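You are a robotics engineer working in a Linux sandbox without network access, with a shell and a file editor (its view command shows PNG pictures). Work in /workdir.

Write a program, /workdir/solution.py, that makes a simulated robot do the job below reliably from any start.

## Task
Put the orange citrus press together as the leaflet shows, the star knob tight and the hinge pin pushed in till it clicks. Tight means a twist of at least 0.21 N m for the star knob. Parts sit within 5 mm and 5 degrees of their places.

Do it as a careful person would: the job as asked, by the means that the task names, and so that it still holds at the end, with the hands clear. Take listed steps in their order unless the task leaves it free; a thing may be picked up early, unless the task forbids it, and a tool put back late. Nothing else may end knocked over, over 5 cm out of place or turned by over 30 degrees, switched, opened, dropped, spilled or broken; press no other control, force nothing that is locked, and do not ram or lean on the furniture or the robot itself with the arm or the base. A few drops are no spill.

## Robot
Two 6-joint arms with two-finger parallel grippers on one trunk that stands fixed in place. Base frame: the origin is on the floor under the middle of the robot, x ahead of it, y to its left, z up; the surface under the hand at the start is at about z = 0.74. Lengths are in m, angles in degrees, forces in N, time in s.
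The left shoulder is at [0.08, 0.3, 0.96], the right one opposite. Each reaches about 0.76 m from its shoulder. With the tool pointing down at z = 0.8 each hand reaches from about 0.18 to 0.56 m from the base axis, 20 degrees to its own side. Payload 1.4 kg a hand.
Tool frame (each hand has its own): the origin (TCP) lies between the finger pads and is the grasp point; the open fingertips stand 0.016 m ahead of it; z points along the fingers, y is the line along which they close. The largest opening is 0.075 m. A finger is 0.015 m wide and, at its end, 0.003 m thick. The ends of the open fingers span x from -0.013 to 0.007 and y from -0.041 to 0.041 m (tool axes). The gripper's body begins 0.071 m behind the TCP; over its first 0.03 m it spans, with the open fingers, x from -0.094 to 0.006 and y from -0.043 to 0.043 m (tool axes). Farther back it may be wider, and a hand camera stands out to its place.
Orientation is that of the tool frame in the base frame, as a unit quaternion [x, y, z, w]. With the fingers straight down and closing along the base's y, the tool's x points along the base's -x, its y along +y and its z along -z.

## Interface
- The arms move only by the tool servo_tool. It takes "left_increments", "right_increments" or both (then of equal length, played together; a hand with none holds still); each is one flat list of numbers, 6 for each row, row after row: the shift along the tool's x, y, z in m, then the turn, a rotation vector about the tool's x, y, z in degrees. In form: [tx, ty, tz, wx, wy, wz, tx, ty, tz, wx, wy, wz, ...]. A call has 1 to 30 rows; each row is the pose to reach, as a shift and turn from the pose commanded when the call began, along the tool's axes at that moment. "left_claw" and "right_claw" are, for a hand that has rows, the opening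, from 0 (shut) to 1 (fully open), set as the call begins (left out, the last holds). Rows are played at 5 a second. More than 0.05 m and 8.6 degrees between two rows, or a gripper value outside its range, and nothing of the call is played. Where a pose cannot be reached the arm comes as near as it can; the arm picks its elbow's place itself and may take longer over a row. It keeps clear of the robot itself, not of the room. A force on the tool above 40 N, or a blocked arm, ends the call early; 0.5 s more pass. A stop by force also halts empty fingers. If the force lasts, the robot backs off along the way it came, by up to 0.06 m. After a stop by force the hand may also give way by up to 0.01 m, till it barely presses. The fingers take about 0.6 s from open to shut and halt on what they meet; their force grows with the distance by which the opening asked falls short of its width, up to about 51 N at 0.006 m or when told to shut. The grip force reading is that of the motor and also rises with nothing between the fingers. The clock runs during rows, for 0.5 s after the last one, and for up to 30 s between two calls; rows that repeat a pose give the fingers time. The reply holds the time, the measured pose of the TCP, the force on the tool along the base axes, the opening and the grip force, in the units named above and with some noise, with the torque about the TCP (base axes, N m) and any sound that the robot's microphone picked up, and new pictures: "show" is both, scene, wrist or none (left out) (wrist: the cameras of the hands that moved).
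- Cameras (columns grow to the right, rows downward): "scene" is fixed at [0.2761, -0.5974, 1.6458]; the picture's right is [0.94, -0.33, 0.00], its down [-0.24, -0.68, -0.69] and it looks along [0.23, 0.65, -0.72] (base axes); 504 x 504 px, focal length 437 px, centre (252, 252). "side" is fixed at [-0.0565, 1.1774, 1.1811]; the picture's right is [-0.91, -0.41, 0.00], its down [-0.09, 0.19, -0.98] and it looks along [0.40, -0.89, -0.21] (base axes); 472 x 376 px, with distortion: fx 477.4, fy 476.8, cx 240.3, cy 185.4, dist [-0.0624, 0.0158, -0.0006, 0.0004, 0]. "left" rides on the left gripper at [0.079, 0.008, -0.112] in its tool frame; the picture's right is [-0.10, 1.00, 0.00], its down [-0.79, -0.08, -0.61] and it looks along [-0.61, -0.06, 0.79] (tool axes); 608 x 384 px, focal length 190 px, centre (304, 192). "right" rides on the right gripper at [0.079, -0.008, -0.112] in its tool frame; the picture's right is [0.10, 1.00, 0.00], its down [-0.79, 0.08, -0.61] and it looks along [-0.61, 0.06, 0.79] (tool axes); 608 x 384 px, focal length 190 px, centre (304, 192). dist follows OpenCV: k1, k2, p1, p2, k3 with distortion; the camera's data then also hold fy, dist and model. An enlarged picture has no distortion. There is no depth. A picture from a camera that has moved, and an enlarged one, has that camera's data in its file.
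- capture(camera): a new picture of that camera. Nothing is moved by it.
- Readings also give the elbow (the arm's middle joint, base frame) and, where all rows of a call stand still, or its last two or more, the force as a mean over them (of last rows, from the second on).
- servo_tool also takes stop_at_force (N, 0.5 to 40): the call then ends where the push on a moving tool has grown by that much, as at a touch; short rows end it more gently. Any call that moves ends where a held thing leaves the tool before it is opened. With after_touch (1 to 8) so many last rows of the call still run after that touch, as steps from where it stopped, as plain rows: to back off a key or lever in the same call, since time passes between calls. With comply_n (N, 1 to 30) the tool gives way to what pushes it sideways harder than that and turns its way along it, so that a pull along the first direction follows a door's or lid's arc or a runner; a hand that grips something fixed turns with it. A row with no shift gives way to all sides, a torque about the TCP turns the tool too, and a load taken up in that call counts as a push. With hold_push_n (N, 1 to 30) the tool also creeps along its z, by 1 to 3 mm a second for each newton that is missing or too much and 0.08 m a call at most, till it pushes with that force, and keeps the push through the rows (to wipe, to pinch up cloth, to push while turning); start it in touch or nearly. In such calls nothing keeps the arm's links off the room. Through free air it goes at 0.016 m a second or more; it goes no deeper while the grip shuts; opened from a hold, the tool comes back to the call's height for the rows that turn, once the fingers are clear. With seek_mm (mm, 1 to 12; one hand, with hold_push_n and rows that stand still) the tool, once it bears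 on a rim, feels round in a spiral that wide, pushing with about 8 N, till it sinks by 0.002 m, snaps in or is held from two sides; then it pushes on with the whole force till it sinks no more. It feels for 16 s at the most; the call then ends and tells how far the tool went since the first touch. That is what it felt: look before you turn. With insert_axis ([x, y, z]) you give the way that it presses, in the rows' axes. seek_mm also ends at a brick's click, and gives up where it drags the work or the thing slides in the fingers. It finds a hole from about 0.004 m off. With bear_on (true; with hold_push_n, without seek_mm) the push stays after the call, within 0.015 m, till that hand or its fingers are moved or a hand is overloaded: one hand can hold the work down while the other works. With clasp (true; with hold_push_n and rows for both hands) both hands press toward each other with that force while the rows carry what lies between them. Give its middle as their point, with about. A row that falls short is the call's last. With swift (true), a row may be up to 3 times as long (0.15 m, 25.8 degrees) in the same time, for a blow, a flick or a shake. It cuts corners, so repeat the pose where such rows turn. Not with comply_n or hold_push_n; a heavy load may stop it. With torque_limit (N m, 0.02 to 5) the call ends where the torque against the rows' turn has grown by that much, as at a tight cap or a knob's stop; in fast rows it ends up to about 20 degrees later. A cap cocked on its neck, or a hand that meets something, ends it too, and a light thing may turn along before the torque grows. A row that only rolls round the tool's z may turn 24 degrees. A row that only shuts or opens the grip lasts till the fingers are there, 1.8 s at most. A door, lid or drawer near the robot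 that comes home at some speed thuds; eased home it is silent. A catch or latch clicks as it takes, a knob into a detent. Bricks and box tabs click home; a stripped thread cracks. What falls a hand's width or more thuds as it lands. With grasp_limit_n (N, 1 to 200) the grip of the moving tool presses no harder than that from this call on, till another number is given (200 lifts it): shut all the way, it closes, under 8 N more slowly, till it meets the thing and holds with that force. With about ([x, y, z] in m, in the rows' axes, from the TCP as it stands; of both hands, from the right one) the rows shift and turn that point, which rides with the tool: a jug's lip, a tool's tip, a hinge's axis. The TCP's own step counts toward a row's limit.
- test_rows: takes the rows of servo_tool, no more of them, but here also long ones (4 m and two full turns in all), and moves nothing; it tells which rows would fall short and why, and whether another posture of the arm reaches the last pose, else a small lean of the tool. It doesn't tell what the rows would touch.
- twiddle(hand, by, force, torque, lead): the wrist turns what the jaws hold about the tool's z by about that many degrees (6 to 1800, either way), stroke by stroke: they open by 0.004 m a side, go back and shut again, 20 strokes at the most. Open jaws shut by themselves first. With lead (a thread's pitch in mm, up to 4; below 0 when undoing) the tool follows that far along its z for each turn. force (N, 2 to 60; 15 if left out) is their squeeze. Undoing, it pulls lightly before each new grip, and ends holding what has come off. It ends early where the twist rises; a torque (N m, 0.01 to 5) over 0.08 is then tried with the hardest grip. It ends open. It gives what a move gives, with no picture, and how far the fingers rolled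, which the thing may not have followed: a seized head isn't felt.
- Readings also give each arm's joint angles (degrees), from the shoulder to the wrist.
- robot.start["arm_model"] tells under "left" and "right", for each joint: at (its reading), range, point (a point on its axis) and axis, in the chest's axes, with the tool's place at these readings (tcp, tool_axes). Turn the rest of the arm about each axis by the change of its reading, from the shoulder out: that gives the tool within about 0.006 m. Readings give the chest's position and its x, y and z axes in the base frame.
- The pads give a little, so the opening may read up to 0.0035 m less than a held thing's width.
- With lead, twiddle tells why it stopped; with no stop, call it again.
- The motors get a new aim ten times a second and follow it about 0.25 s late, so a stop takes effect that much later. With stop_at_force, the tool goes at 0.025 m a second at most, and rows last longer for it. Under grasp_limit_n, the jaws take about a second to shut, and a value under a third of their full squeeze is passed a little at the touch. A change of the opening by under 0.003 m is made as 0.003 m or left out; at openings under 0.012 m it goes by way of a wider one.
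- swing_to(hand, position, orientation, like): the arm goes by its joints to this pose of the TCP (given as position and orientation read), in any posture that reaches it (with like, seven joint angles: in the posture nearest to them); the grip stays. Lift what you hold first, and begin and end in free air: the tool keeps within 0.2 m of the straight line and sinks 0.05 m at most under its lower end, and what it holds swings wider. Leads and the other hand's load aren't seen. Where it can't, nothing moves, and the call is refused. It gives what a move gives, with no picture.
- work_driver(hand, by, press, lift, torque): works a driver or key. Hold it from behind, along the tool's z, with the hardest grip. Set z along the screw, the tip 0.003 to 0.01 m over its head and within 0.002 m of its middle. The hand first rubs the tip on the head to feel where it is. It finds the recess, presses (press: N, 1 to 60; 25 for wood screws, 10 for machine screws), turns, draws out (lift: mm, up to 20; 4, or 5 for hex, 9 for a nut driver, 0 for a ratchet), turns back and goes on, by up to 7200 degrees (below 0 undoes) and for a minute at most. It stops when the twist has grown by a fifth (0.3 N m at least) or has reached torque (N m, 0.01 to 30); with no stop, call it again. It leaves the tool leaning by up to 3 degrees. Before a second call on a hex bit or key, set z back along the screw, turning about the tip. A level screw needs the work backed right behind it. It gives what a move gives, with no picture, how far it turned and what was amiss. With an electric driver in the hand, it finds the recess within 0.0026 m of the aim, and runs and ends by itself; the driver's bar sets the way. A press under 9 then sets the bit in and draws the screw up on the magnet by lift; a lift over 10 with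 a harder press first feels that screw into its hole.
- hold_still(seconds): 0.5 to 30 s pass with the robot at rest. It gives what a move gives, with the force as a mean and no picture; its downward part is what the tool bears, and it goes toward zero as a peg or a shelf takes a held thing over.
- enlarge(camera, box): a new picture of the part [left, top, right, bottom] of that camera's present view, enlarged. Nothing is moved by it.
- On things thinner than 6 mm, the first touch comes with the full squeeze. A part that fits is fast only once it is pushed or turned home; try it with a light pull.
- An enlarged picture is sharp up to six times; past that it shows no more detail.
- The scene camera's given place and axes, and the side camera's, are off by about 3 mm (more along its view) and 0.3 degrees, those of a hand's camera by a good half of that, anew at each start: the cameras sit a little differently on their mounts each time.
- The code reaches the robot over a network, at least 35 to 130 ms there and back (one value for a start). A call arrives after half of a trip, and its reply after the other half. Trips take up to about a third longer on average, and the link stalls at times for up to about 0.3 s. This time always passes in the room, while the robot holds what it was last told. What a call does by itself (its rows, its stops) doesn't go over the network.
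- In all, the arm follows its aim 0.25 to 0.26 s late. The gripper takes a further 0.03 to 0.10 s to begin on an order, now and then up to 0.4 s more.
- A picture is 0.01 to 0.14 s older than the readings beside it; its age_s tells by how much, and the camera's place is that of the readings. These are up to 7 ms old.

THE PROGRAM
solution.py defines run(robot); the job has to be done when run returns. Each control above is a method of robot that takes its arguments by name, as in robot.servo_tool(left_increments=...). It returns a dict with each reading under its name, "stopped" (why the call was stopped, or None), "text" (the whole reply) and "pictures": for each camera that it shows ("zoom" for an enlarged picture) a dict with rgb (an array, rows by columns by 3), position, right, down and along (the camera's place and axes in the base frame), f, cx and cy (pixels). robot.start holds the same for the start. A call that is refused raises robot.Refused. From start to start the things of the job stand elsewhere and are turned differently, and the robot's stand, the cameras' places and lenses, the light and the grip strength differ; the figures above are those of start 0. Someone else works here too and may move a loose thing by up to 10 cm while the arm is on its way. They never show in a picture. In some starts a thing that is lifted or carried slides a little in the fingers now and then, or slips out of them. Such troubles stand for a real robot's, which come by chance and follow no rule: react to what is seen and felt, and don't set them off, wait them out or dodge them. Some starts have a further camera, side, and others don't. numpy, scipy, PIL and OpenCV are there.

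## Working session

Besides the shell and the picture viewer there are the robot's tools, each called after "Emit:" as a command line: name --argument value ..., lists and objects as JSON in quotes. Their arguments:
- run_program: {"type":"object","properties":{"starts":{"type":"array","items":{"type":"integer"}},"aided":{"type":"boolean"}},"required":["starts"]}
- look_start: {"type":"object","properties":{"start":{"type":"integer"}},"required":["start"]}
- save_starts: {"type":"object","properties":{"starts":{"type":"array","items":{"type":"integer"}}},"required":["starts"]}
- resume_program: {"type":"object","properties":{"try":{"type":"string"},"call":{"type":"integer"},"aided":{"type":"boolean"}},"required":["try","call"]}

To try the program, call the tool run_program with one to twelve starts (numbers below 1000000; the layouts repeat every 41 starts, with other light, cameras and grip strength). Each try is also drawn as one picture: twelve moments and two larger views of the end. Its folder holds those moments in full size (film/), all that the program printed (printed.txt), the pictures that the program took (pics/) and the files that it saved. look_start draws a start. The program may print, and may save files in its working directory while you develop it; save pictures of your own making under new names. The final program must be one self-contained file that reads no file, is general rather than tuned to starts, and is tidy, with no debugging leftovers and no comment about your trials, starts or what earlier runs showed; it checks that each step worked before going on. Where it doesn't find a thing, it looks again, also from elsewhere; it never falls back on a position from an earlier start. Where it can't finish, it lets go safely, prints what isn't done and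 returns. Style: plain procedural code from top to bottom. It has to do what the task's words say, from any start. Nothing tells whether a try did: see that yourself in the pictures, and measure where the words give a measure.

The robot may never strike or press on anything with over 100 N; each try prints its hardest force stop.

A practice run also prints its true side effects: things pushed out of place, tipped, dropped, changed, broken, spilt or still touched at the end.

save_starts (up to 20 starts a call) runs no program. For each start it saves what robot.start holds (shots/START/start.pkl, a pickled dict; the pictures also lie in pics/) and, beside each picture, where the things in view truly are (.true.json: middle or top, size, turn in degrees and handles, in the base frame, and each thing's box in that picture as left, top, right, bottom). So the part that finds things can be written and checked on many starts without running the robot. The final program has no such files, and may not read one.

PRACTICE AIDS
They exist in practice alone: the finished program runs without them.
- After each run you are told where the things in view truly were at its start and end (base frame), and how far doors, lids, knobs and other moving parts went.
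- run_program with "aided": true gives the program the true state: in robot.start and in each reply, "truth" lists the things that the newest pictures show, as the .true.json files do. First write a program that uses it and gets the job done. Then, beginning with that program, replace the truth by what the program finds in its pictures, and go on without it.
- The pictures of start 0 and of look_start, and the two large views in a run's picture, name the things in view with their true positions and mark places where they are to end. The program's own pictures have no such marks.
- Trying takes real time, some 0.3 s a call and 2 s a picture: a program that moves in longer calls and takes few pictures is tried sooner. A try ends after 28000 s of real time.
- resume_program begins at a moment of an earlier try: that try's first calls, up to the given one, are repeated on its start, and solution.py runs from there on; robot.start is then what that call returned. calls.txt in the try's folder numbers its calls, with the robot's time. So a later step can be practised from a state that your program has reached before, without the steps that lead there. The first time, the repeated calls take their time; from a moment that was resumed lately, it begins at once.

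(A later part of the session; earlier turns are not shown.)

```bash
cd /workdir && cat src/j_steps.py
```

```text
# ---------------------------------------------------------------- finding everything

SEARCH_ORDER = ('board', 'stand', 'ring', 'lever', 'head', 'funnel', 'cone', 'pin', 'knob')


def missing():
    return [name for name in SEARCH_ORDER if name not in world['value']]


def find_in_press(camera, name):
    """Looks whether a missing part that has been handled sits in the press, where it may have slid home by itself."""
    if name in MATE and name in [tried[0] for tried in world['tried']] and known('stand') and in_press(MATE[name]):
        believe_in_press(name, moved(place_of(name), LOOSE.get(name, 0) / 2 * way_out(name)), spread(0.001, 1.5))
        view = photograph(camera, corners(name), 0.025)
        fit = best_fit(view, name, spread(0.005, (4, 4, 12))) if view else None
        if fit and convincing(fit) and fit['score'] > 0.45:
            learn(name, fit)
        else:
            forget(name)
    return known(name)


def look_for_missing(camera, views):
    plan = plan_view(views, AREA)
    for name in missing():
        if not find_in_press(camera, name) and not find(camera, plan, name, RESTS[name], 0.3) and name in FALLEN:
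            find(camera, plan, name, FALLEN[name], 0.45)


def look_below(hand):
    """Looks for the smaller missing parts round the point at which a hand's camera is aimed."""
    eye = where(hand + ' camera')
    sight = unit(where(hand)[:3, 3] - 0.06 * UP - eye[:3, 3])
    names = [name for name in missing() if name in MATE and not find_in_press(hand, name)]
    if names and sight[2] < -0.4:
        middle = (eye[:3, 3] + sight * (BOARD_TOP - eye[2, 3]) / sight[2])[:2]
        plan = plan_view([whole_view(hand)], np.array([middle - 0.12, middle + 0.12]))
        for name in names:
            find(hand, plan, name, RESTS[name] + FALLEN.get(name, []), 0.45)


def survey(wanted):
    """Finds what is not known: from the scene camera with the arms out of the way, then from the hands' cameras."""
    for hand in HANDS:
        park(hand)
    wide = photograph('scene', [(x, y, z) for x in AREA[:, 0] for y in AREA[:, 1] for z in (TABLE, 0.8)], 0)
    if not known('board'):
        find('scene', plan_view([wide], AREA), 'board', RESTS['board'], 0.3)
    near = photograph('scene', corners('board'), 0.07) if known('board') else None
    look_for_missing('scene', [view for view in (wide, near) if view])
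    for hand, azimuth in (('left', -35), ('right', 35), ('left', 0), ('right', 0)):
        if set(missing()) & {'board', 'stand', wanted} and not held_by(hand):
            travel(hand, arm_pose(hand, np.array([azimuth, 5, 75, 75, 0, 0])))
            look_for_missing(hand, [whole_view(hand)])
            park(hand)
    for name in ('board', 'stand', wanted):
        if not known(name):
            raise Trouble('the ' + TITLE[name] + ' is nowhere to be seen')
    reach = max(corners(name)[:, 0].max() for name in ['board', 'stand'] + loose_parts()) + 0.03
    world['far'] = max(reach, world['far'] if world['tried'] else 0)


# ---------------------------------------------------------------- taking and putting down

SLIDE = spread((0.003, 0.001, 0.003), (2, 7, 2))


def in_grip(seat, covariance):
    """A doubt of shifts along the tool's axes and turns about its TCP, as it bears on a part that is held at seat."""
    lever_arm = np.eye(6)
    lever_arm[:3, 3:] = np.cross(seat[:3, 3], np.eye(3))
    return in_axes_of(seat, lever_arm @ covariance @ lever_arm.T)


def lying(name, T):
    """How surely a part that was put down at T lies there."""
    if name == 'stand':
        return in_axes_of(T, spread((0.005, 0.005, 0.0004), (0.12, 0.12, 3)))
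    return in_axes_of(T, spread((0.004, 0.004, 0.002), (3, 3, 6))) + spread(0, (0, 0, 20 * (name == 'knob')))


def lose(name):
    forget(name)
    raise Trouble('the ' + TITLE[name] + ' is not where it was')


def look_at(hand, name, slack):
    """Measures a part from where the hand is, or from farther out if the slab is in the way."""
    if gap(where(hand), lookout(hand, name, where(hand)))[0] > 0.01:
        glide(hand, lookout(hand, name, where(hand)))
    if not measure(photograph(hand, corners(name), 0.015), name, slack):
        lose(name)


def measure_held(view, name):
    """Measures how a part sits in the fingers. Tells whether it is there, or at least hidden from view."""
    slide = in_grip(world['value'][name], SLIDE)
    doubt(name, slide / 50)
    return measure(view, name, slide) or not in_sight(view, name) or measure(view, name, 6 * slide)


def check_held(hand, view, name):
    if opening(hand) < 0.0005 or not measure_held(view, name):
        raise Trouble('the ' + TITLE[name] + ' is not in the fingers as it was')


def find_in_hand(hand, name):
    """Measures a held part that may have swung round between the fingers."""
    seat, best = world['value'][name], None
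    view = whole_view(hand)
    for angle in (0, -20, 20, -40, 40, -60, 60, -80, 80):
        guess = turn('y', angle) @ seat
        believe(name, guess, 2 * in_grip(guess, SLIDE), hand)
        found = dict(best_fit(view, name), guess=guess)
        if convincing(found) and (best is None or found['evidence'] > best['evidence'] + 2):
            best = found
    guess = best['guess'] if best else seat
    believe(name, guess, 2 * in_grip(guess, SLIDE), hand)
    if best:
        learn(name, best)
    return bool(best)


def approach(hand, name, grasp):
    """Brings the open hand to where it waits before a grasp, looking at the part from close by on the way."""
    def waiting():
        tool = where(name) @ grasp['T']
        tools = np.array([tool, tool @ stand_off(name)])
        if gaps(hand, tools, open_for(grasp), obstacles(name)).min() < -0.0035 or room(hand, tools).min() < -1.5:
            raise Trouble('the ' + TITLE[name] + ' lies otherwise than it seemed')
        return tools[1]

    park(other(hand))
    travel(hand, lookout(hand, name, waiting()), open_for(grasp))
    for _ in range(3):
        look_at(hand, name, lying(name, where(name)))
        if np.less(gap(where(hand), lookout(hand, name, waiting())), (0.004, 3)).all():
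            break
        glide(hand, lookout(hand, name, waiting()))
    if gap(where(hand), waiting())[0] > 0.006:
        glide(hand, waiting())


def take(hand, name, grasp):
    """Shuts the fingers on a part."""
    world['tried'].append((name, hand, grasp['T']))
    approach(hand, name, grasp)
    tool = where(name) @ grasp['T']
    near = tool @ blend(np.eye(4), stand_off(name), 0.1)
    if not glide(hand, near, 0.35, stop_at_force=16) or gap(where(hand), near)[0] > 0.009:
        glide(hand, tool @ stand_off(name))
        lose(name)
    settle(hand, tool, 0.001, 3)
    # The jaws centre the part and square it up; along the fingers it stays as it was met.
    off = offset_of(grasp['T'], inv(where(name)) @ where(hand)) * (1, 0, 1, 0, 1, 0)
    if not max(grasp['width'] / 2 - 0.002, 0.0005) < grip(hand, 0) < grasp['width'] + 0.005:
        grip(hand, open_for(grasp))
        glide(hand, tool @ stand_off(name))
        lose(name)
    seat = inv(nudge(grasp['T'], off))
    believe(name, seat, in_grip(seat, spread((0.0012, 0.0008, 0.0012), (1, 2, 1.5))), hand)


def let_go(hand):
    relax(hand)
    grip(hand, min(opening(hand) + 0.012, 0.075))


def put_down(hand, name, spot, release=None):
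    """Puts a part on the board at that spot. With release it is let go in that pose, from which it settles there."""
    release = spot if release is None else moved(release, (BOARD_TOP - apply(release, SURFACE[name])[:, 2].min()) * UP)
    turned = inv(release) @ handiest(hand, name, release, LIFT * UP)
    spot, release = spot @ turned, release @ turned
    travel(hand, moved(release, LIFT * UP) @ inv(world['value'][name]))
    measure_held(photograph(hand, corners(name), 0.02), name)
    settle(hand, moved(release, 0.012 * UP) @ inv(world['value'][name]), 0.002, 2)
    glide(hand, release @ inv(world['value'][name]), 0.15, stop_at_force=12)
    let_go(hand)
    believe(name, spot, lying(name, spot))
    glide(hand, where(hand) @ stand_off(name))
    look_at(hand, name, lying(name, spot))


def put_aside(hand, name):
    """Puts a part down wherever the hand can, as it holds it."""
    spots = free_spots(name, STEADY[name], 400)
    costs = holding_costs(hand, name, spots) + [tilt_of(T) / 30 for T in spots]
    if not np.isfinite(costs).any():
        raise Trouble('there is no room to put the ' + TITLE[name] + ' down')
    put_down(hand, name, spots[costs.argmin()])


def give_up_holding(hand):
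    """Lowers a part that sits in the fingers in an unknown way onto the board, and lets it go."""
    name = held_by(hand)
    spots = free_spots(name, [(0, 0)], 200)
    tools = np.array([pose(where(hand)[:3, :3], moved(spot, 0.1 * UP)[:3, 3]) for spot in spots]).reshape(-1, 4, 4)
    if len(tools):
        travel(hand, tools[room(hand, tools).argmax()])
    glide(hand, moved(where(hand), (BOARD_TOP + 0.02 - where(hand)[2, 3]) * UP), 0.2, stop_at_force=8)
    let_go(hand)
    forget(name)
    rise(hand, 0.1)


def drag_to(spot, keenness=0.8):
    """Sends the hand that holds the stand to this spot, and beyond it by a share of what the arm gives way.

    The stand is heavier than the arm may carry, so the table goes on bearing a part of it. Gives how far off it is."""
    aim, reading = world['aim']['left'], world['reading']['left']
    goal = reading_for('left', spot @ inv(world['value']['stand']))
    goal[:3, :3] = from_rotvec(keenness * rotvec(aim[:3, :3] @ reading[:3, :3].T)) @ goal[:3, :3]
    goal[:2, 3] += keenness * (aim - reading)[:2, 3]
    if keenness:
        borne = -world['reply']['left_wrist_force'][2]
        goal[2, 3] = aim[2, 3] + np.clip((13.5 - borne) / 3000, -0.004, 0.004)
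    rows = int(max(np.array(gap(aim, goal)) / (0.01, 5))) + 1
    servo('left', [blend(aim, goal, (k + 1) / rows) for k in range(rows)], onward=True)
    measure_held(photograph('left', corners('stand')), 'stand')
    return gap(upright(where('stand')) @ STAND_MIDDLE, spot @ STAND_MIDDLE)


def move_stand():
    """Slides the stand to where the left arm can work straight above it."""
    grasp, path = choose_stand_carry()
    swept = cKDTree(carried(path, MESH['stand base']['shell']).reshape(-1, 3))
    for name in loose_parts():
        if swept.query(corners(name))[0].min() < 0.012 and not over_board(corners(name), 0.01).all():
            return carry(name, keep_clear=swept)
    take('left', 'stand', grasp)
    world['drags'] += 1
    by = np.unwrap([yaw_of(where('stand'))] + [yaw_of(T) for T in path], period=360)
    path = stand_path(where('stand'), by[-1] - by[0])
    for _ in range(4):
        if world['reply']['left_wrist_force'][2] > -12:
            drag_to(path[0])
    for k, spot in enumerate(path[1:], 2):
        within = (0.016, 9) if k < len(path) else (0.008, 5)
        if opening('left') < 0.012 or not any(np.less(drag_to(spot), within).all() for _ in range(5)):
            break
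    for _ in range(2):
        drag_to(upright(where('stand')), 0)
    spot = upright(where('stand'))
    grip('left', open_for(grasp))
    believe('stand', spot, lying('stand', spot))
    glide('left', spot @ grasp['T'] @ stand_off('stand'))
    look_at('left', 'stand', 2 * lying('stand', spot))


# ---------------------------------------------------------------- fitting

NEARBY = dict(ring=['stand'], funnel=['ring', 'stand'], cone=['ring', 'funnel'], head=['ring', 'stand'],
              knob=['head'], lever=['head'], pin=['head', 'knob'])


def off_place(name):
    """How far a part is from its place: out along its way in, to the side, and the angle."""
    T = place_of(name)
    out = (where(name) - T)[:3, 3] @ way_out(name)
    angle = min(gap(where(name), T @ turned)[1] for turned in SYMMETRY[name])
    if name in ('funnel', 'cone', 'knob', 'pin'):
        axis = 0 if name == 'pin' else 2
        angle = np.degrees(np.arccos(min(where(name)[:3, axis] @ T[:3, axis], 1)))
    return out, np.linalg.norm((where(name) - T)[:3, 3] - out * way_out(name)), angle


def in_fit(name):
    """Whether a part has gone through the mouth of its fit."""
    if not (known(name) and known(MATE[name]) and known('stand')):
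        return False
    out, aside, angle = off_place(name)
    return -0.01 < out < MOUTH[name] - 0.004 and aside < 0.006 and angle < 12


def is_through():
    """Whether the pin is in the lever's eye, where it stays when it is let go."""
    return in_fit('pin') and off_place('pin')[0] < LOOSE['pin'] + 0.004


def is_seated(name):
    """Whether a part sits in its place, or, if it is still to be fastened, on its way there."""
    if not in_press(name) or not known('stand'):
        return in_press(name)
    out, aside, angle = off_place(name)
    if name == 'knob':
        return out < LOOSE[name] + 0.007 and aside < 0.004 and angle < 8
    if name == 'pin':
        return is_through()
    # All but the lever are centred by their fits once they are down and level.
    return np.hypot(out, aside * (1 if name == 'lever' else 0.4)) < 0.0042 and angle < 4.5


def look_in_press(hand, name, slack):
    """Measures a part of the press together with its neighbours."""
    view = photograph(hand, corners(name), 0.025)
    for part in NEARBY[name]:
        measure(view, part)
    return measure(view, name, slack)


def look_at_fit(hand, name):
    """Measures a held part and the parts of the press that it is to meet, in one picture."""
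    near = apply(place_of(name), MESH[name]['shell'])
    near = near[np.linalg.norm(near - place_of(name)[:3, 3], axis=1) < 0.1]
    view = photograph(hand, np.vstack([near, moved(place_of(name), 0)[None, :3, 3], corners(name)]), 0.025)
    check_held(hand, view, name)
    if not any([measure(view, part) for part in NEARBY[name]]) and any(in_sight(view, part) for part in NEARBY[name]):
        doubt('stand', lying('stand', where('stand')))
        if not any([measure(view, part) for part in NEARBY[name]]) and not in_fit(name):
            lose('stand')


def tool_for(name, turned, out):
    """The tool pose at which the held part is so far out from its place."""
    return moved(place_of(name) @ turned, out * way_out(name)) @ inv(world['value'][name])


def check_reach(hand, name, turned, out):
    if room(hand, tool_for(name, turned, out)) < -2:
        raise Trouble('the ' + TITLE[name] + ' has slid so far in the fingers that it cannot be fitted')


def line_up(hand, name, turned, out):
    for _ in range(4):
        look_at_fit(hand, name)
        check_reach(hand, name, turned, out)
        distance, angle = gap(where(hand), tool_for(name, turned, out))
        settle(hand, tool_for(name, turned, out))
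        if distance < 0.002 and angle < 1:
            break


def sideways(name):
    """The two directions across a part's way in; the lever has room enough along the fork."""
    ahead = where('stand')[:3, 0]
    return np.array([np.cross(way_out(name), ahead), ahead * (0.3 if name == 'lever' else 0.9)])


def sway_in(hand, name, turned, end, radius, calls=2):
< truncated lines 342-448 >
...@ stand_off(name))
    for slack in (spread(0.004, 6), spread(0.01, 20)):
        if look_in_press(hand, name, slack) and is_seated(name):
            return
    if not look_in_press(hand, name, spread(0.004, 6)):
        lose(name)


def put_in(hand, name):
    """Puts a held part into the press: the pin as far as it goes easily, the knob till it is tight."""
    if name == 'knob':
        start_thread(hand)
        return screw_down(hand)
    turned = inv(place_of(name)) @ handiest(hand, name, place_of(name), ENTRY[name] * way_out(name))
    bring(hand, name, turned)
    slide_in(hand, name, turned)
    leave(hand, name)


# ---------------------------------------------------------------- the star knob

KNOB_GRASP = shift(0, 0, 0.027) @ turn('y', 180) @ shift(0.003)


def round_stud(grasp, first, last, out=0.0, lead=0.0):
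    """Tool poses that turn clockwise about the stud from one angle to another, sinking by lead a turn."""
    angles = np.linspace(first, last, int(abs(last - first) / 5) + 2)
    poses = [shift(0, 0, out - lead * (a - first) / 360) @ turn('z', -a) for a in angles]
    return place_of('knob') @ np.array(poses) @ grasp


def longest_stroke(hand, grasp, out):
    """The angles between which the wrist can turn about the stud."""
    angles, tools = np.linspace(0, 360, 74), round_stud(grasp, 0, 360, out)
    order = np.argsort(arm_joints(hand, tools)[0][:, 5])
    runs = np.split(order, np.flatnonzero(room(hand, tools)[order] < 5))
    run = max(runs, key=len)[1:]
    if len(run) < 15:
        raise Trouble('the wrist has no room to turn the star knob')
    return angles[run[0]], angles[run[0]] + (angles[run[-1]] - angles[run[0]]) % 360


def holds_fast(hand):
    """Tries with a light pull whether the thread has caught what the hand holds."""
    relax(hand)
    before = where(hand)
    glide(hand, moved(before, 0.009 * UP), 0.06, stop_at_force=9)
    return (where(hand) - before)[2, 3] < 0.004


def start_thread(hand):
    """Sets the held knob on its stud and turns it on with a light push."""
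    first, last = longest_stroke(hand, inv(world['value']['knob']), LOOSE['knob'])
    turned, pressed = turn('z', -first), LOOSE['knob'] - 0.003
    bring(hand, 'knob', turned)
    for radius in (0.0015, 0.0025, 0.003, 0.002):
        sway_in(hand, 'knob', turned, pressed, radius, 1)
        look_at_fit(hand, 'knob')
        follow(hand, round_stud(inv(world['value']['knob']), first, last, pressed), onward=True, stop_at_force=20)
        look_at_fit(hand, 'knob')
        if holds_fast(hand):
            return
        follow(hand, round_stud(inv(world['value']['knob']), last, first, ENTRY['knob']), 2, swift=True)
        line_up(hand, 'knob', turned, MOUTH['knob'] + 0.003)
    raise Trouble('the star knob does not catch on its thread')


def stud_angle(hand, first):
    """How far the hand is turned about the stud, counted like the angles of a stroke that begins at first."""
    return first + wrap(-yaw_of(inv(place_of('knob')) @ where(hand) @ inv(KNOB_GRASP)) - first - 120) + 120


def tighten(hand, first, last):
    """Turns on in small steps with the hardest grip while the twist rises. Tells whether the knob is tight."""
    grip(hand, 0)
    twists = []
    for angle in np.arange(stud_angle(hand, first) + 3, last, 3)[:20]:
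        reply = servo(hand, [reading_for(hand, round_stud(KNOB_GRASP, angle, angle)[0])] * 2, onward=True)
        twists.append(reply[hand + '_ft_torque'][2])
        if len(twists) > 1 and min(twists[-2:]) > TIGHT:
            return opening(hand) > 0.025
        if len(twists) > 3 and max(twists[-3:]) < 0.13:
            break
    return False


def look_at_knob(hand):
    """Measures the knob, which has been turned on its stud. Gives how far up it is."""
    guess = PLACE['knob'] @ shift(0, 0, np.clip(off_place('knob')[0] - 0.0006, 0, LOOSE['knob']))
    believe('knob', guess, spread((0.0003, 0.0003, 0.002), (0.5, 0.5, 20)), 'stand')
    if not look_in_press(hand, 'knob', spread(0.003, (10, 10, 0))) or off_place('knob')[2] > 8:
        lose('knob')
    return off_place('knob')[0]


def screw_down(hand):
    """Turns the knob, which has caught on its thread, stroke by stroke until it is tight.

    Far from its seat the strokes are quick, and the grip is so light that it would slip before it did harm."""
    first, last = longest_stroke(hand, KNOB_GRASP, 0)
    believe_in_press('knob', where('knob'), spread(0.001, 1))
    for _ in range(int(3600 / (last - first))):
        relax(hand)
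        grip(hand, 0.06)
        follow(hand, round_stud(KNOB_GRASP, stud_angle(hand, first), first), 3, swift=True)
        far = look_at_knob(hand) > 0.0015
        settle(hand, round_stud(KNOB_GRASP, first, first)[0], 0.0012, 2)
        if grip(hand, 0, 12 if far else 200) < 0.025:
            continue
        stroke = round_stud(KNOB_GRASP, first, last, lead=0.00125)
        if not follow(hand, stroke, 2 if far else 1, onward=True, swift=far, torque_limit=0.2):
            if tighten(hand, first, last):
                relax(hand)
                grip(hand, 0.06)
                if look_at_knob(hand) < 0.002:
                    world['fast'].add('knob')
                    return glide(hand, where(hand) @ stand_off('knob'))
    raise Trouble('the star knob does not screw down')


def return_to_knob():
    """Brings the open hand back round a knob that is on its stud."""
    first, _ = longest_stroke('left', KNOB_GRASP, 0)
    park('right')
    tool = round_stud(KNOB_GRASP, first, first)[0]
    travel('left', tool @ stand_off('knob'), 0.06)
    look_at_knob('left')
    glide('left', round_stud(KNOB_GRASP, first, first)[0], stop_at_force=12)


# ---------------------------------------------------------------- the hinge pin and the lever

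def across_fork(grasp, span, above):
    """Where the fingers, so far apart, meet the pin's head and the fork.

    The far one ends so far above the pin's axis; the hand is tilted so that the near one reaches down to it."""
    far_end = shift(0.03, 0.0146, 0.0213 + above)
    level = shift(0, 0.0146 - span / 2) @ grasp['T'] @ shift(0, 0, -above)
    return where('head') @ far_end @ turn('x', 5) @ inv(far_end) @ level


def pin_span():
    """From the end of the pin's head to the far side of the fork."""
    return HOME_SPAN + off_place('pin')[0]


def squeeze(hand, grasp, above):
    """Shuts the fingers in steps, keeping the far one where it is, and opens them. Gives how far apart they stayed."""
    for width in (0.064, 0.055, 0):
        span = max(min(width, pin_span()), HOME_SPAN, opening(hand) - 0.01)
        servo(hand, [reading_for(hand, across_fork(grasp, span, above))] * 3, width, onward=True)
        if width and opening(hand) > width + 0.004:
            grip(hand, 0)
            break
    span = opening(hand)
    grip(hand, 0.075)
    went = pin_span() - np.clip(span + 0.001, HOME_SPAN, pin_span())
    believe_in_press('pin', moved(where('pin'), -went * way_out('pin')), spread(0.0015, 2))
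    return span


def choose_squeeze(above):
    """The hand that can best reach across the fork, and how it does so."""
    tree, ways = obstacles('pin'), []
    grasps = [g for turned in (0, 180) for g in pinch((30, 0, 21.3), 55, (0, 10, 20, 30), (16,), ('z', turned))]
    for hand in HANDS:
        for grasp in grasps:
            tools = np.array([across_fork(grasp, pin_span(), height) for height in (above, 0.04)])
            if gaps(hand, tools, 0.075, tree).min() > 0:
                ways.append((min(room(hand, tools).min(), 8) - 4 * grasp['cost'], hand, grasp))
    if not ways or max(way[0] for way in ways) < -3:
        raise Trouble('no hand can reach the hinge pin')
    return max(ways, key=lambda way: way[0])[1:]


def click_pin():
    """Squeezes the pin home between the fingers, so that the push does not tip the stand.

    The far finger has to stay just clear of the hole, where the pin's tip comes out."""
    above = 0.0055
    hand, grasp = choose_squeeze(above)
    park(other(hand))
    travel(hand, across_fork(grasp, pin_span(), 0.03), 0.075)
    for _ in range(4):
        for height in (above + 0.012, above + 0.009, above):
            if not look_in_press(hand, 'pin', spread((0.005, 0.001, 0.001), 2)):
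                lose('pin')
            settle(hand, across_fork(grasp, pin_span(), height), 0.0006, 3)
        world['heard'] = 0
        span = squeeze(hand, grasp, above)
        if world['heard']:
            world['fast'].add('pin')
            break
        above += 0.0015 * (0.054 < span < 0.06) - 0.0015 * (span < 0.045)
    glide(hand, across_fork(grasp, pin_span(), 0.05))
    look_in_press(hand, 'pin', spread((0.005, 0.001, 0.001), 2))
    if 'pin' not in world['fast']:
        raise Trouble('the hinge pin does not click')


def straighten_lever():
    """The lever has play in the fork, so the pin may push it askew. The jaws set it straight with a light grip."""
    grasps, tree = [grasp for grasp in grasps_of('lever') if grasp['fits']], obstacles('lever')
    costs = np.array([hold_costs(hand, 'lever', place_of('lever')[None], grasps, tree, least_gap=-0.002)[0][0]
                      for hand in HANDS])
    hand, grasp = HANDS[costs.argmin() // len(grasps)], grasps[costs.argmin() % len(grasps)]
    if np.isinf(costs.min()):
        raise Trouble('no hand can reach the lever')
    park(other(hand))
    travel(hand, place_of('lever') @ grasp['T'] @ stand_off('lever'), 0.04)
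    for _ in range(4):
        believe_in_press('lever', place_of('lever'), spread(0.0005, (1.5, 1.5, 2.5)))
        if not look_in_press(hand, 'lever', spread(0.001, 3)):
            raise Trouble('the lever is not to be seen in the fork')
        straight = blend(place_of('lever'), where('stand') @ PLACE['lever'], 0.5)
        _, halfway_aside, _ = apply(inv(straight) @ where('lever'), (0.09, 0, 0))
        if abs(halfway_aside) < 0.002:
            return world['fast'].add('lever')
        glide(hand, straight @ grasp['T'] @ shift(0, 0, -0.004), stop_at_force=12)
        settle(hand, straight @ grasp['T'], 0.0006)
        grip(hand, 0, 8)
        grip(hand, 0.04)
        glide(hand, straight @ grasp['T'] @ stand_off('lever'))
    raise Trouble('the lever does not stay straight')


# ---------------------------------------------------------------- carrying

def withdraw(hand):
    """Lifts what the hand holds clear: out of its fit if it is in it, else a little way up. Lets go if it sticks."""
    name, start = held_by(hand), where(hand)
    relax(hand)
    out, aside, _ = off_place(name) if known(MATE[name]) and known('stand') else (1, 1, 0)
    if aside < 0.015 and -0.01 < out < ENTRY[name]:
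        glide(hand, moved(where(hand), (ENTRY[name] + 0.006 - out) * way_out(name)), 0.2)
    else:
        rise(hand, LIFT)
    if gap(world['aim'][hand], world['reading'][hand])[0] > 0.01 and world['reply'][hand + '_wrist_force'][2] < -12:
        glide(hand, start, 0.2)
        let_go(hand)
        glide(hand, where(hand) @ stand_off(name))
        lose(name)


def carry(name, keep_clear=None):
    """Takes a part and fits it, or brings it to a spot from which it can be fitted, or clears the way for that."""
    way = choose_carry(name, keep_clear)
    hand, name = way['hand'], way['name']
    take(hand, name, way['grasp'])
    if name == 'ring' and in_fit(name):
        lower(hand, name, np.eye(4))
        return leave(hand, name)
    withdraw(hand)
    check_held(hand, photograph(hand, corners(name), 0.02), name)
    if way['spot'] is not None:
        put_down(hand, name, way['spot'], way['release'] if name == 'knob' else None)
    elif can_fit(hand, name):
        put_in(hand, name)
    else:
        put_aside(hand, name)


def can_fit(hand, name):
    return np.isfinite(holding_costs(hand, name, place_of(name)[None], ENTRY[name] * way_out(name))[0])


# ---------------------------------------------------------------- the job

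def is_done(name):
    return name in world['fast'] or (name not in LOOSE and is_seated(name))


def recover():
    """After trouble: gets the hands clear, and finds out what they still hold and what lies under them."""
    for hand in HANDS:
        name = held_by(hand)
        if name and (opening(hand) < 0.0005 or name == 'stand'):
            forget(name)
        elif name and (is_through() if name == 'pin' else in_fit(name)):
            leave(hand, name)
        if held_by(hand):
            withdraw(hand)
            if not find_in_hand(hand, name):
                give_up_holding(hand)
        elif not is_parked(hand):
            grip(hand, max(opening(hand), 0.02) + 0.02 * (name == 'stand'))
            rise(hand, 0.05)
            look_below(hand)


def next_step():
    """Does the next thing to be done, leaving alone what lies under later parts. Tells whether there was one."""
    last = max(k for k, name in enumerate(PARTS) if in_press(name))
    left = PARTS[last + (last == 0 or is_done(PARTS[last])):]
    name = left[0] if left else 'stand'
    holder = next((hand for hand in HANDS if held_by(hand)), None)
    if 'lever' in world['fast']:
        return False
    if set(missing()) & {'board', 'stand', name}:
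        survey(name)
    elif not left:
        straighten_lever()
    elif holder and held_by(holder) == name and world['troubles'] % 2 and can_fit(holder, name):
        put_in(holder, name)
    elif holder:
        put_aside(holder, held_by(holder))
    elif name == 'ring' and not stand_is_handy() and world['drags'] < 8:
        move_stand()
    elif name == 'pin' and is_seated(name):
        click_pin()
    elif name == 'knob' and is_seated(name):
        return_to_knob()
        screw_down('left')
    else:
        carry(name)
    return True


def let_go_safely(hand):
    """Puts down what the hand still holds, and takes it out of the way."""
    for step in (lambda: put_aside(hand, held_by(hand)), lambda: give_up_holding(hand), lambda: let_go(hand)):
        try:
            if held_by(hand):
                step()
        except (Trouble, world['robot'].Refused):
            pass
    try:
        park(hand)
    except (Trouble, world['robot'].Refused):
        rise(hand, 0.08)


def run(robot):
    begin(robot)
    for hand in HANDS:
        rise(hand, 1.01 - where(hand)[2, 3])
    troubles = []
    for _ in range(60):
        try:
            if world['troubled']:
                world['troubled'] = False
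                recover()
            if len(troubles) > 15 or troubles[-5:] == 5 * (troubles[-1:] or ['']) or not next_step():
                break
        except (Trouble, robot.Refused) as trouble:
            troubles.append(str(trouble))
            world.update(troubled=True, troubles=len(troubles))
    for hand in HANDS:
        let_go_safely(hand)
    undone = [TITLE[name] for name in PARTS[1:] if not is_done(name)]
    if undone or 'lever' not in world['fast']:
        print('Not done: ' + ', '.join(undone or ['setting the lever straight']) + '.', *troubles[-1:])
```

```bash
cd /workdir && sed -n 338,452p src/j_steps.py
```

```text
    return np.array([np.cross(way_out(name), ahead), ahead * (0.3 if name == 'lever' else 0.9)])


def sway_in(hand, name, turned, end, radius, calls=2):
    """Goes in slowly, swaying to all sides, so that a part that lands on an edge finds its way before it bears hard."""
    rows = []
    for k in range(1, 30 * calls + 1):
        s = k / (30 * calls)
        sway = radius * min(1, k / 7, 6 * (1 - s)) * np.array([np.sin(2 * np.pi * k / 7), np.cos(2 * np.pi * k / 9)])
        out = MOUTH[name] + 0.002 + s * (end - MOUTH[name] - 0.002)
        rows.append(reading_for(hand, moved(tool_for(name, turned, out), sway @ sideways(name))))
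    for k, some in enumerate(np.split(np.array(rows), calls)):
        if servo(hand, some, onward=k > 0, stop_at_force=16)['stopped']:
            break


def feel_in(hand, name, turned, end):
    """Goes in by small steps, each from where the hand has got to, until a held part is so far out from its place.

    Where it gets no farther it feels round in a spiral. The soft joints' lag is made up for, within bounds."""
    stuck, ahead = 0, np.zeros(3)
    while stuck < 24 and off_place(name)[0] > end:
        out = off_place(name)[0]
        sway = 0.0005 * np.sqrt(stuck) * np.array([np.sin(stuck), np.cos(stuck)]) @ sideways(name)
        goal = moved(tool_for(name, turned, out - 0.0015), sway)
        if servo(hand, [reading_for(hand, moved(goal, ahead))], onward=True, stop_at_force=16)['stopped']:
            break
        ahead = np.clip(ahead + 0.7 * (goal - where(hand))[:3, 3], (-0.004, -0.004, -0.006), 0.004)
        stuck += out - off_place(name)[0] < 0.0005


def bring(hand, name, turned):
    """Brings a held part, turned in that way, to the mouth of its fit. Shortly before, it is looked at once more."""
    travel(hand, tool_for(name, turned, ENTRY[name] + 0.006), short_by=0.07)
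    check_held(hand, photograph(hand, corners(name), 0.02), name)
    check_reach(hand, name, turned, ENTRY[name])
    travel(hand, tool_for(name, turned, ENTRY[name] + 0.006))
    if ENTRY[name] - MOUTH[name] > 0.01:
        line_up(hand, name, turned, ENTRY[name])
    glide(hand, tool_for(name, turned, MOUTH[name] + 0.004), 0.2, stop_at_force=12)
    line_up(hand, name, turned, MOUTH[name] + 0.003)


def through_mouth(hand, name, turned, attempt):
    """Puts a held part a little way into its fit. Tells whether it went in."""
    if name == 'lever' or (name == 'pin' and attempt):
        sway_in(hand, name, turned, MOUTH[name] - 0.0075, (0.0018, 0.0025, 0.003)[attempt % 3])
    elif name == 'funnel' or attempt:
        feel_in(hand, name, turned, MOUTH[name] - 0.0065)
    else:
        glide(hand, tool_for(name, turned, MOUTH[name] - 0.009), 0.08, stop_at_force=14)
    look_at_fit(hand, name)
    return in_fit(name)


def lower(hand, name, turned):
    """Pushes a held part on through its fit. Tells whether it got to its place.

    The ring arm wedges on the column if it tilts, so it goes down in stages and is levelled between them."""
    for _ in range(8 if name == 'ring' else 1):
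        out, _, angle = off_place(name)
        if name == 'ring' and angle > 1.5:
            relax(hand)
            settle(hand, tool_for(name, turned, out), 0.0015, 2)
        stage = out - 0.014 if name == 'ring' and out > 0.055 else -0.001
        glide(hand, tool_for(name, turned, stage), 0.12, stop_at_force=14)
        look_at_fit(hand, name)
        if off_place(name)[0] < 0.004:
            return True
    return False


def push_through(hand, name, turned):
    """Pushes the held pin on through the lever's eye. Tells whether its tip got to the far ear.

    The push is brisk and short, since a lasting one of that force would tip the stand."""
    for beyond in (0.005, 0.007, 0.008):
        if off_place(name)[0] > 0.021:
            settle(hand, tool_for(name, turned, 0.03), 0.001, 2)
            look_at_fit(hand, name)
        home = moved(where(hand), -off_place(name)[0] * way_out(name))
        servo(hand, [reading_for(hand, moved(home, out * way_out(name))) for out in (-beyond, 0.013, 0.013, 0.013)])
        relax(hand)
        doubt(hand, FLEX)
        look_at_fit(hand, name)
        if off_place(name)[0] < LOOSE[name] + 0.002:
            break
    return is_through()


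def slide_in(hand, name, turned):
    """Brings a held part through the mouth of its fit into its place.

    The ring arm is never drawn back up the column, since it would jam there and lift the stand."""
    push_on = push_through if name == 'pin' else lower
    for attempt in range(5):
        if through_mouth(hand, name, turned, attempt) and (push_on(hand, name, turned) or name == 'ring'):
            return
        relax(hand)
        glide(hand, moved(where(hand), (MOUTH[name] + 0.004 - off_place(name)[0]) * way_out(name)), 0.2)
        line_up(hand, name, turned, MOUTH[name] + 0.003)
    raise Trouble('the ' + TITLE[name] + ' does not go in')


def leave(hand, name):
    """Lets go of a part in the press and looks at how it sits."""
    let_go(hand)
    turned = min(SYMMETRY[name], key=lambda turned: gap(place_of(name) @ turned, where(name))[1])
    out = off_place(name)[0] * (name in LOOSE or off_place(name)[0] > 0.005)
    believe_in_press(name, moved(place_of(name) @ turned, out * way_out(name)), spread(0.001, 1.5))
    glide(hand, where(hand) @ stand_off(name))
    for slack in (spread(0.004, 6), spread(0.01, 20)):
        if look_in_press(hand, name, slack) and is_seated(name):
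            return
    if not look_in_press(hand, name, spread(0.004, 6)):
```

```bash
cd /workdir && cat src/a_base.py src/d_parts.py
```

```text
"""Puts the citrus press together: ring arm, funnel, reamer cone, fork head, star knob, lever and hinge pin.

The parts are found by fitting models of them to the pictures. The stand is slid to where the arms can work above it.
Each part is then taken, put down for another grasp if need be, and steered into its fit by the hand's camera.
"""
import numpy as np
import cv2
from scipy.spatial import cKDTree
from scipy.spatial.transform import Rotation


# ---------------------------------------------------------------- poses

UP = np.array([0.0, 0.0, 1.0])


def rot(axis, degrees):
    """Rotation matrix about 'x', 'y', 'z' or a vector."""
    if isinstance(axis, str):
        axis = np.eye(3)['xyz'.index(axis)]
    return cv2.Rodrigues(unit(axis) * np.radians(degrees))[0]


def unit(v):
    v = np.asarray(v, float)
    return v / np.maximum(np.linalg.norm(v, axis=-1, keepdims=True), 1e-12)


def pose(R=None, p=(0, 0, 0)):
    T = np.eye(4)
    if R is not None:
        T[:3, :3] = R
    T[:3, 3] = p
    return T


def shift(x=0.0, y=0.0, z=0.0):
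    return pose(None, (x, y, z))


def turn(axis, degrees):
    return pose(rot(axis, degrees))


def inv(T):
    return pose(T[:3, :3].T, -T[:3, :3].T @ T[:3, 3])


def apply(T, points):
    return np.asarray(points, float) @ T[:3, :3].T + T[:3, 3]


def carried(poses, points):
    """Points as each of many poses carries them."""
    return points @ poses[:, :3, :3].transpose(0, 2, 1) + poses[:, None, :3, 3]


def moved(poses, by):
    poses = np.array(poses)
    poses[..., :3, 3] += by
    return poses


def rotvec(R):
    """Rotation vector in degrees."""
    return Rotation.from_matrix(R[:3, :3]).as_rotvec(degrees=True)


def from_rotvec(w):
    return cv2.Rodrigues(np.radians(np.asarray(w, float)))[0]


def gap(A, B):
    """Distance (m) and angle (degrees) between two poses."""
    return np.linalg.norm(A[:3, 3] - B[:3, 3]), np.linalg.norm(rotvec(A[:3, :3].T @ B[:3, :3]))


def blend(A, B, s):
    R = A[:3, :3] @ from_rotvec(s * rotvec(A[:3, :3].T @ B[:3, :3]))
    return pose(R, A[:3, 3] + s * (B[:3, 3] - A[:3, 3]))


def yaw_of(T):
    return np.degrees(np.arctan2(T[1, 0], T[0, 0]))


def tilt_of(T):
    return np.degrees(np.arccos(np.clip(T[2, 2], -1, 1)))


def wrap(degrees, period=360.0):
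    return (degrees + period / 2) % period - period / 2


# ---------------------------------------------------------------- the arms

SHOULDER = {'left': np.array([0.06, 0.3, 0.96]), 'right': np.array([0.06, -0.3, 0.96])}
UPPER_ARM, FOREARM, WRIST_LINK, SHOULDER_OUT, ELBOW_BEND = 0.264, 0.2522, 0.074, 0.02, 13.75
WRIST_TO_TCP = np.array([0.044, 0.0, 0.1665])
JOINT_LOW = np.array([-148.0, -88, 14, -88, -88, -118])
JOINT_HIGH = np.array([148.0, 118, 175, 88, 88, 118])


def arm_pose(hand, q):
    """Tool pose for joints (azimuth, shoulder, elbow, pitch, side swing, roll)."""
    a2, a3, pitch = np.radians([q[1], q[1] + q[2] - ELBOW_BEND, q[1] + q[2] + q[3]])
    r = SHOULDER_OUT + UPPER_ARM * np.sin(a2) + FOREARM * np.sin(a3) + WRIST_LINK * np.sin(pitch)
    h = UPPER_ARM * np.cos(a2) + FOREARM * np.cos(a3) + WRIST_LINK * np.cos(pitch)
    R = rot('z', q[0]) @ rot('y', np.degrees(pitch)) @ rot('x', q[4]) @ rot('z', q[5])
    return pose(R, SHOULDER[hand] + rot('z', q[0]) @ [r, 0, h] + R @ WRIST_TO_TCP)


def arm_joints(hand, T):
    """Joints for one or many tool poses, and the room (degrees) to the nearest limit."""
    R, p = T[..., :3, :3], T[..., :3, 3]
    w = p - R @ WRIST_TO_TCP - SHOULDER[hand]
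    az = np.arctan2(w[..., 1], w[..., 0])
    c, s = np.cos(az)[..., None], np.sin(az)[..., None]
    row0, row1 = c * R[..., 0, :] + s * R[..., 1, :], c * R[..., 1, :] - s * R[..., 0, :]
    swing = -np.arcsin(np.clip(row1[..., 2], -1, 1))
    pitch = np.arctan2(row0[..., 2], R[..., 2, 2]) % (2 * np.pi)
    roll = np.arctan2(row1[..., 0], row1[..., 1])
    r = np.hypot(w[..., 0], w[..., 1]) - SHOULDER_OUT - WRIST_LINK * np.sin(pitch)
    h = w[..., 2] - WRIST_LINK * np.cos(pitch)
    cos_bend = (r * r + h * h - UPPER_ARM ** 2 - FOREARM ** 2) / (2 * UPPER_ARM * FOREARM)
    bend = np.arccos(np.clip(cos_bend, -1, 1))
    a2 = np.arctan2(r, h) - np.arctan2(FOREARM * np.sin(bend), UPPER_ARM + FOREARM * np.cos(bend))
    a3 = bend + np.radians(ELBOW_BEND)
    q = np.degrees(np.stack([az, a2, a3, pitch - a2 - a3, swing, roll], -1))
    return q, joint_room(q) - 100 * np.maximum(cos_bend - 1, 0)


def joint_room(q):
    """Degrees to the nearest joint limit; a nearly straight elbow counts as one."""
    return np.minimum(np.minimum(q - JOINT_LOW, JOINT_HIGH - q).min(-1), 0.5 * (q[..., 2] - JOINT_LOW[2]) - 5)


# ---------------------------------------------------------------- the parts (outlines in mm)

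ALONG_X, ALONG_Y = turn('y', 90), turn('x', -90)


def fork_ear(y0, y1):
    a = np.radians(np.linspace(-90, 90, 11))
    outer = np.vstack([[15, 11], np.stack([30 + 10.4 * np.cos(a), 21.3 + 10.4 * np.sin(a)], 1), [15, 31.6], [15, 21.3]])
    a = np.concatenate([[-2.4], a, [2.4, np.pi]])
    inner = np.stack([30 + 4.2 * np.cos(a), 21.3 + 4.2 * np.sin(a)], 1)
    return loft([np.stack([o[:, 0], np.full(len(o), y), o[:, 1]], 1)
                 for o, y in ((outer, y0), (outer, y1), (inner, y1), (inner, y0))], ORANGE, hollow=True)


def stand_foot(inset, z):
    return oblong(-33 + inset, 148.7 - inset, 57.9 - inset, z, 39.6 - inset, 6)


def stud_hole(z):
    return circle(4.6, z, 16) @ rot('z', -11.25)


FOOT = [loft([stand_foot(2.5, 3), stand_foot(0, 5.5), stand_foot(0, 12.6), stand_foot(1.3, 15.6), stand_foot(4.3, 17)],
             ORANGE, sharp=60),
        lathe([(36.2, 17), (36.2, 17.5)], BLACK, x=85),
        loft([square(23.7, 17, 5, 3), square(17, 30, 4, 3), square(16.8, 46, 3, 3)], ORANGE)]
MESH = {
    'stand base': mesh(*FOOT),
    'stand': mesh(
        *FOOT,
        loft([square(9.8, 46), square(9.8, 196.6), square(8.2, 200)], STEEL, sharp=20),
        loft([square(16, 105.7, 1.5), square(16, 112, 1.5)], STEEL),
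        lathe([(3.7, 200), (3.7, 218), (2.2, 220)], STEEL, n=12, sharp=60)),
    'ring': mesh(
        loft([square(16.5, 0, 4, 3), square(16.5, 36, 4, 3), square(10.2, 36, 0.01, 3), square(10.2, 0, 0.01, 3)],
             ORANGE, hollow=True),
        lathe([(49.2, 0), (49.2, 11.6), (41.1, 11.6), (41.1, 0)], ORANGE, hollow=True, n=48, x=85),
        slab([(15.5, 0.6), (37.3, 0.6), (37.3, 10.1), (15.5, 30.2)], -6.8, 6.8, ORANGE)),
    'funnel': mesh(
        lathe([(15.6, 0), (15.6, 8), (39.5, 20.5), (39.5, 32.5), (47, 32.5), (47, 50), (45, 50), (45, 35), (37.7, 35),
               (37.7, 23), (14.1, 9), (14.1, 0)], STEEL, hollow=True, n=40)),
    'cone': mesh(
        lathe([(43, 1.7), (43, 2)], STEEL, n=48),
        lathe([(24.6, 2), (24.2, 13.5), (20.6, 21.5), (15.3, 29.5), (6.9, 36.5), (1, 41)], STEEL, n=24, sharp=100),
        *[loft([oblong(28.3, 39, 1.2, 1.9), oblong(28.3, 39, 1.2, 2.02)], BLACK, place=turn('z', 15 * k))
          for k in range(24)]),
    'head': mesh(
        loft([square(16.1, 0.4, 2.6, 3), square(16.1, 28.3, 2.6, 3)], ORANGE),
        loft([square(16.3, 28.3, 0.4, 3), square(16.3, 35.6, 0.4, 3), stud_hole(35.6), stud_hole(28.3)],
             ORANGE, hollow=True),
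        fork_ear(6.6, 14.5), fork_ear(-14.5, -6.6),
        loft([oblong(15, 39, 14.5, 0.4), oblong(15, 39, 14.5, 9.5)], ORANGE)),
    'knob': mesh(
        loft([lobed(r, 3.1, 6, z, 36) for r, z in ((15.45, 10.2), (15.85, 10.6), (15.85, 20.4), (13.3, 23))], BLACK),
        lathe([(9.8, 0), (9.8, 10.2)], BLACK, n=20)),
    'lever': mesh(
        lathe([(10.4, -6), (10.4, 6), (4.1, 6), (4.1, -6)], ORANGE, hollow=True, place=ALONG_Y, n=20),
        loft([oblong(5.5, 132.5, 5.6, -6.9), oblong(5.5, 132.5, 5.6, 7.1)], ORANGE),
        lathe([(9.3, 131.4), (10.4, 132.5), (11.1, 187.2), (7.6, 190.8)], BLACK, place=ALONG_X, n=16, sharp=60),
        lathe([(37.5, -62), (35.6, -52), (32.5, -42), (27.4, -32), (17.7, -22), (5.2, -15.8), (5.2, -6.9)], STEEL,
              n=24, x=55)),
    'pin': mesh(
        loft([circle(10.1, -21.5, 6), circle(11.1, -20.5, 6), circle(11.1, -1, 6), circle(10.1, 0, 6)], BLACK,
             place=ALONG_X @ turn('z', 30)),
        lathe([(3.6, 0), (3.6, 30), (1.3, 36.8)], STEEL, place=ALONG_X, n=12, sharp=60)),
    'board': mesh(loft([oblong(-150, 150, 180, 0), oblong(-150, 150, 180, 9)], GREY)),
}
PARTS = ('stand', 'ring', 'funnel', 'cone', 'head', 'knob', 'lever', 'pin')
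TITLE = dict(stand='stand', ring='ring arm', funnel='funnel', cone='reamer cone', head='fork head', knob='star knob',
             lever='lever', pin='hinge pin', board='board')
SURFACE = {name: cloud(MESH[name], 0.003) for name in PARTS}
MESH = {name: dict(m, shell=cloud(m, spacing), skin=cloud(m, spacing, corners=False))
        for name, m in MESH.items() for spacing in [0.012 if np.ptp(m['V']) > 0.07 else 0.007]}
TABLE, BOARD_TOP = 0.74, 0.749

# The turns that leave a part looking the same.
SYMMETRY = {name: np.eye(4)[None] for name in MESH}
SYMMETRY.update({name: np.array([turn(axis, 360 * k / n) for k in range(n)])
                 for name, axis, n in (('funnel', 'z', 24), ('cone', 'z', 24), ('knob', 'z', 6), ('pin', 'x', 6))})

# Where each part belongs in the stand's frame, and the part that it goes onto.
PLACE = dict(stand=np.eye(4), ring=shift(0, 0, 0.112), funnel=shift(0.085, 0, 0.091), cone=shift(0.085, 0, 0.126),
             head=shift(0, 0, 0.172), knob=shift(0, 0, 0.208), lever=shift(0.03, 0, 0.1933),
             pin=shift(0.03, -0.0146, 0.1933) @ turn('z', 90))
MATE = dict(ring='stand', funnel='ring', cone='funnel', head='stand', knob='stand', lever='head', pin='head')

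# How far from its place a part's straight way in begins, and how far from it the close fit begins.
ENTRY = dict(ring=0.113, funnel=0.04, cone=0.022, head=0.053, knob=0.017, lever=0.043, pin=0.042)
MOUTH = dict(ring=0.088, funnel=0.012, cone=0.014, head=0.028, knob=0.012, lever=0.021, pin=0.037)
# How far from their places the knob and the pin stop when they are merely put in, and the knob's twist in N m.
LOOSE = dict(knob=0.008, pin=0.016)
TIGHT = 0.45
HOME_SPAN = 0.0507

# How a part can lie, turned from upright about its x and then its y: the usual ways, some of them partly on the
# board's edge, and the ways in which it may land after a fall.
RESTS = dict({name: [(0, 0)] for name in MESH}, funnel=[(0, 0), (0, 41), (0, 22)],
             knob=[(0, 0), (0, 90), (180, 0), (0, 62)], lever=[(0, 0), (0, 34), (0, 11), (14, 32), (-14, 32)])
FALLEN = dict(ring=[(180, 11.6)], funnel=[(180, 0)], cone=[(0, 132)], head=[(90, 0), (-90, 0), (0, -90), (180, 0)],
              knob=[(90, 0), (65, 0)], lever=[(112, 0), (-112, 0)], pin=[(0, 14), (0, -90)])
# The ways in which a part can be put down for another grasp.
STEADY = dict(ring=[(0, 0), (180, 11.6)], funnel=[(0, 0), (0, 41)], cone=[(0, 0)], head=[(0, 0), (90, 0), (-90, 0)],
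              knob=[(0, 0), (90, 0), (0, 90)], lever=[(0, 0)], pin=[(0, 0)])


def rest_pose(name, rest):
    """A part lying in that way, with its middle over the origin and its lowest point at z = 0."""
    T = turn('y', rest[1]) @ turn('x', rest[0])
    V = apply(T, MESH[name]['V'])
    middle = (V.min(0) + V.max(0)) / 2
    return shift(-middle[0], -middle[1], 0 if rest == (0, 0) and name in ('stand', 'cone') else -V[:, 2].min()) @ T


# ---------------------------------------------------------------- the gripper (mm, tool frame)

# Along a finger: z, the x of its sloping back, and its thickness. Its front is at x = 7.
FINGER = np.array([(16, -13, 3), (-8, -35, 9), (-28, -55, 19), (-42, -75, 25), (-62, -94, 25)], float)
PALM = -47


def finger(side, width, grow=0.0):
    half = 500 * width
    rings = [np.array([(x, side * y, z + (grow if z > 0 else 0)) for x, y in (
        (7 + grow, half - grow), (back - grow, half - grow), (back - grow, half + thick + grow),
        (7 + grow, half + thick + grow))]) for z, back, thick in FINGER]
    return loft(rings, HIDING)


def gripper_body():
    return [loft([oblong(-95, 7, 44, PALM), oblong(-95, 7, 44, -82)], HIDING),
            lathe([(33, -82), (33, -190)], HIDING, n=8, x=-44)]


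def gripper_mesh(width):
    return mesh(finger(1, width, 0.7), finger(-1, width, 0.7), *gripper_body())


def gripper_points():
    """Points on the shut gripper, the side to which each moves as it opens, and the margin that each wants."""
    fine, coarse = cloud(mesh(finger(1, 0)), 0.004), cloud(mesh(finger(1, 0)), 0.014)
    one = np.vstack([fine[fine[:, 2] > 0.002], coarse[coarse[:, 2] < 0]])
    body = cloud(mesh(gripper_body()[0], loft([oblong(68, 99, 20, -102), oblong(68, 99, 20, -136)], HIDING),
                      loft([oblong(-10, 68, 6, -114), oblong(-10, 68, 6, -126)], HIDING)), 0.022)
    points = np.vstack([one, one * [1, -1, 1], body])
    side = np.repeat([1, -1, 0], [len(one), len(one), len(body)])
    return points, side, np.interp(points[:, 2], [-0.11, -0.08, -0.02, 0.002], [0.012, 0.003, 0.0015, 0])


SLAB_FRONT, SLAB_MIDDLE, SLAB_HALF = 0.165, 0.82, 0.037  # The slab that bears the arms.
SLAB = mesh(loft([oblong(0, 1000 * SLAB_FRONT, 420, 1000 * (SLAB_MIDDLE + z)) for z in (-SLAB_HALF, SLAB_HALF)],
                 HIDING))
GRIPPER = gripper_points()
GRIPPER_TIPS = np.array([(7, 0, 16), (-13, 0, 16), (-75, 0, -42), (-44, 44, -47), (-44, -44, -47),
                         (99, 0, -102)]) / 1000
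```

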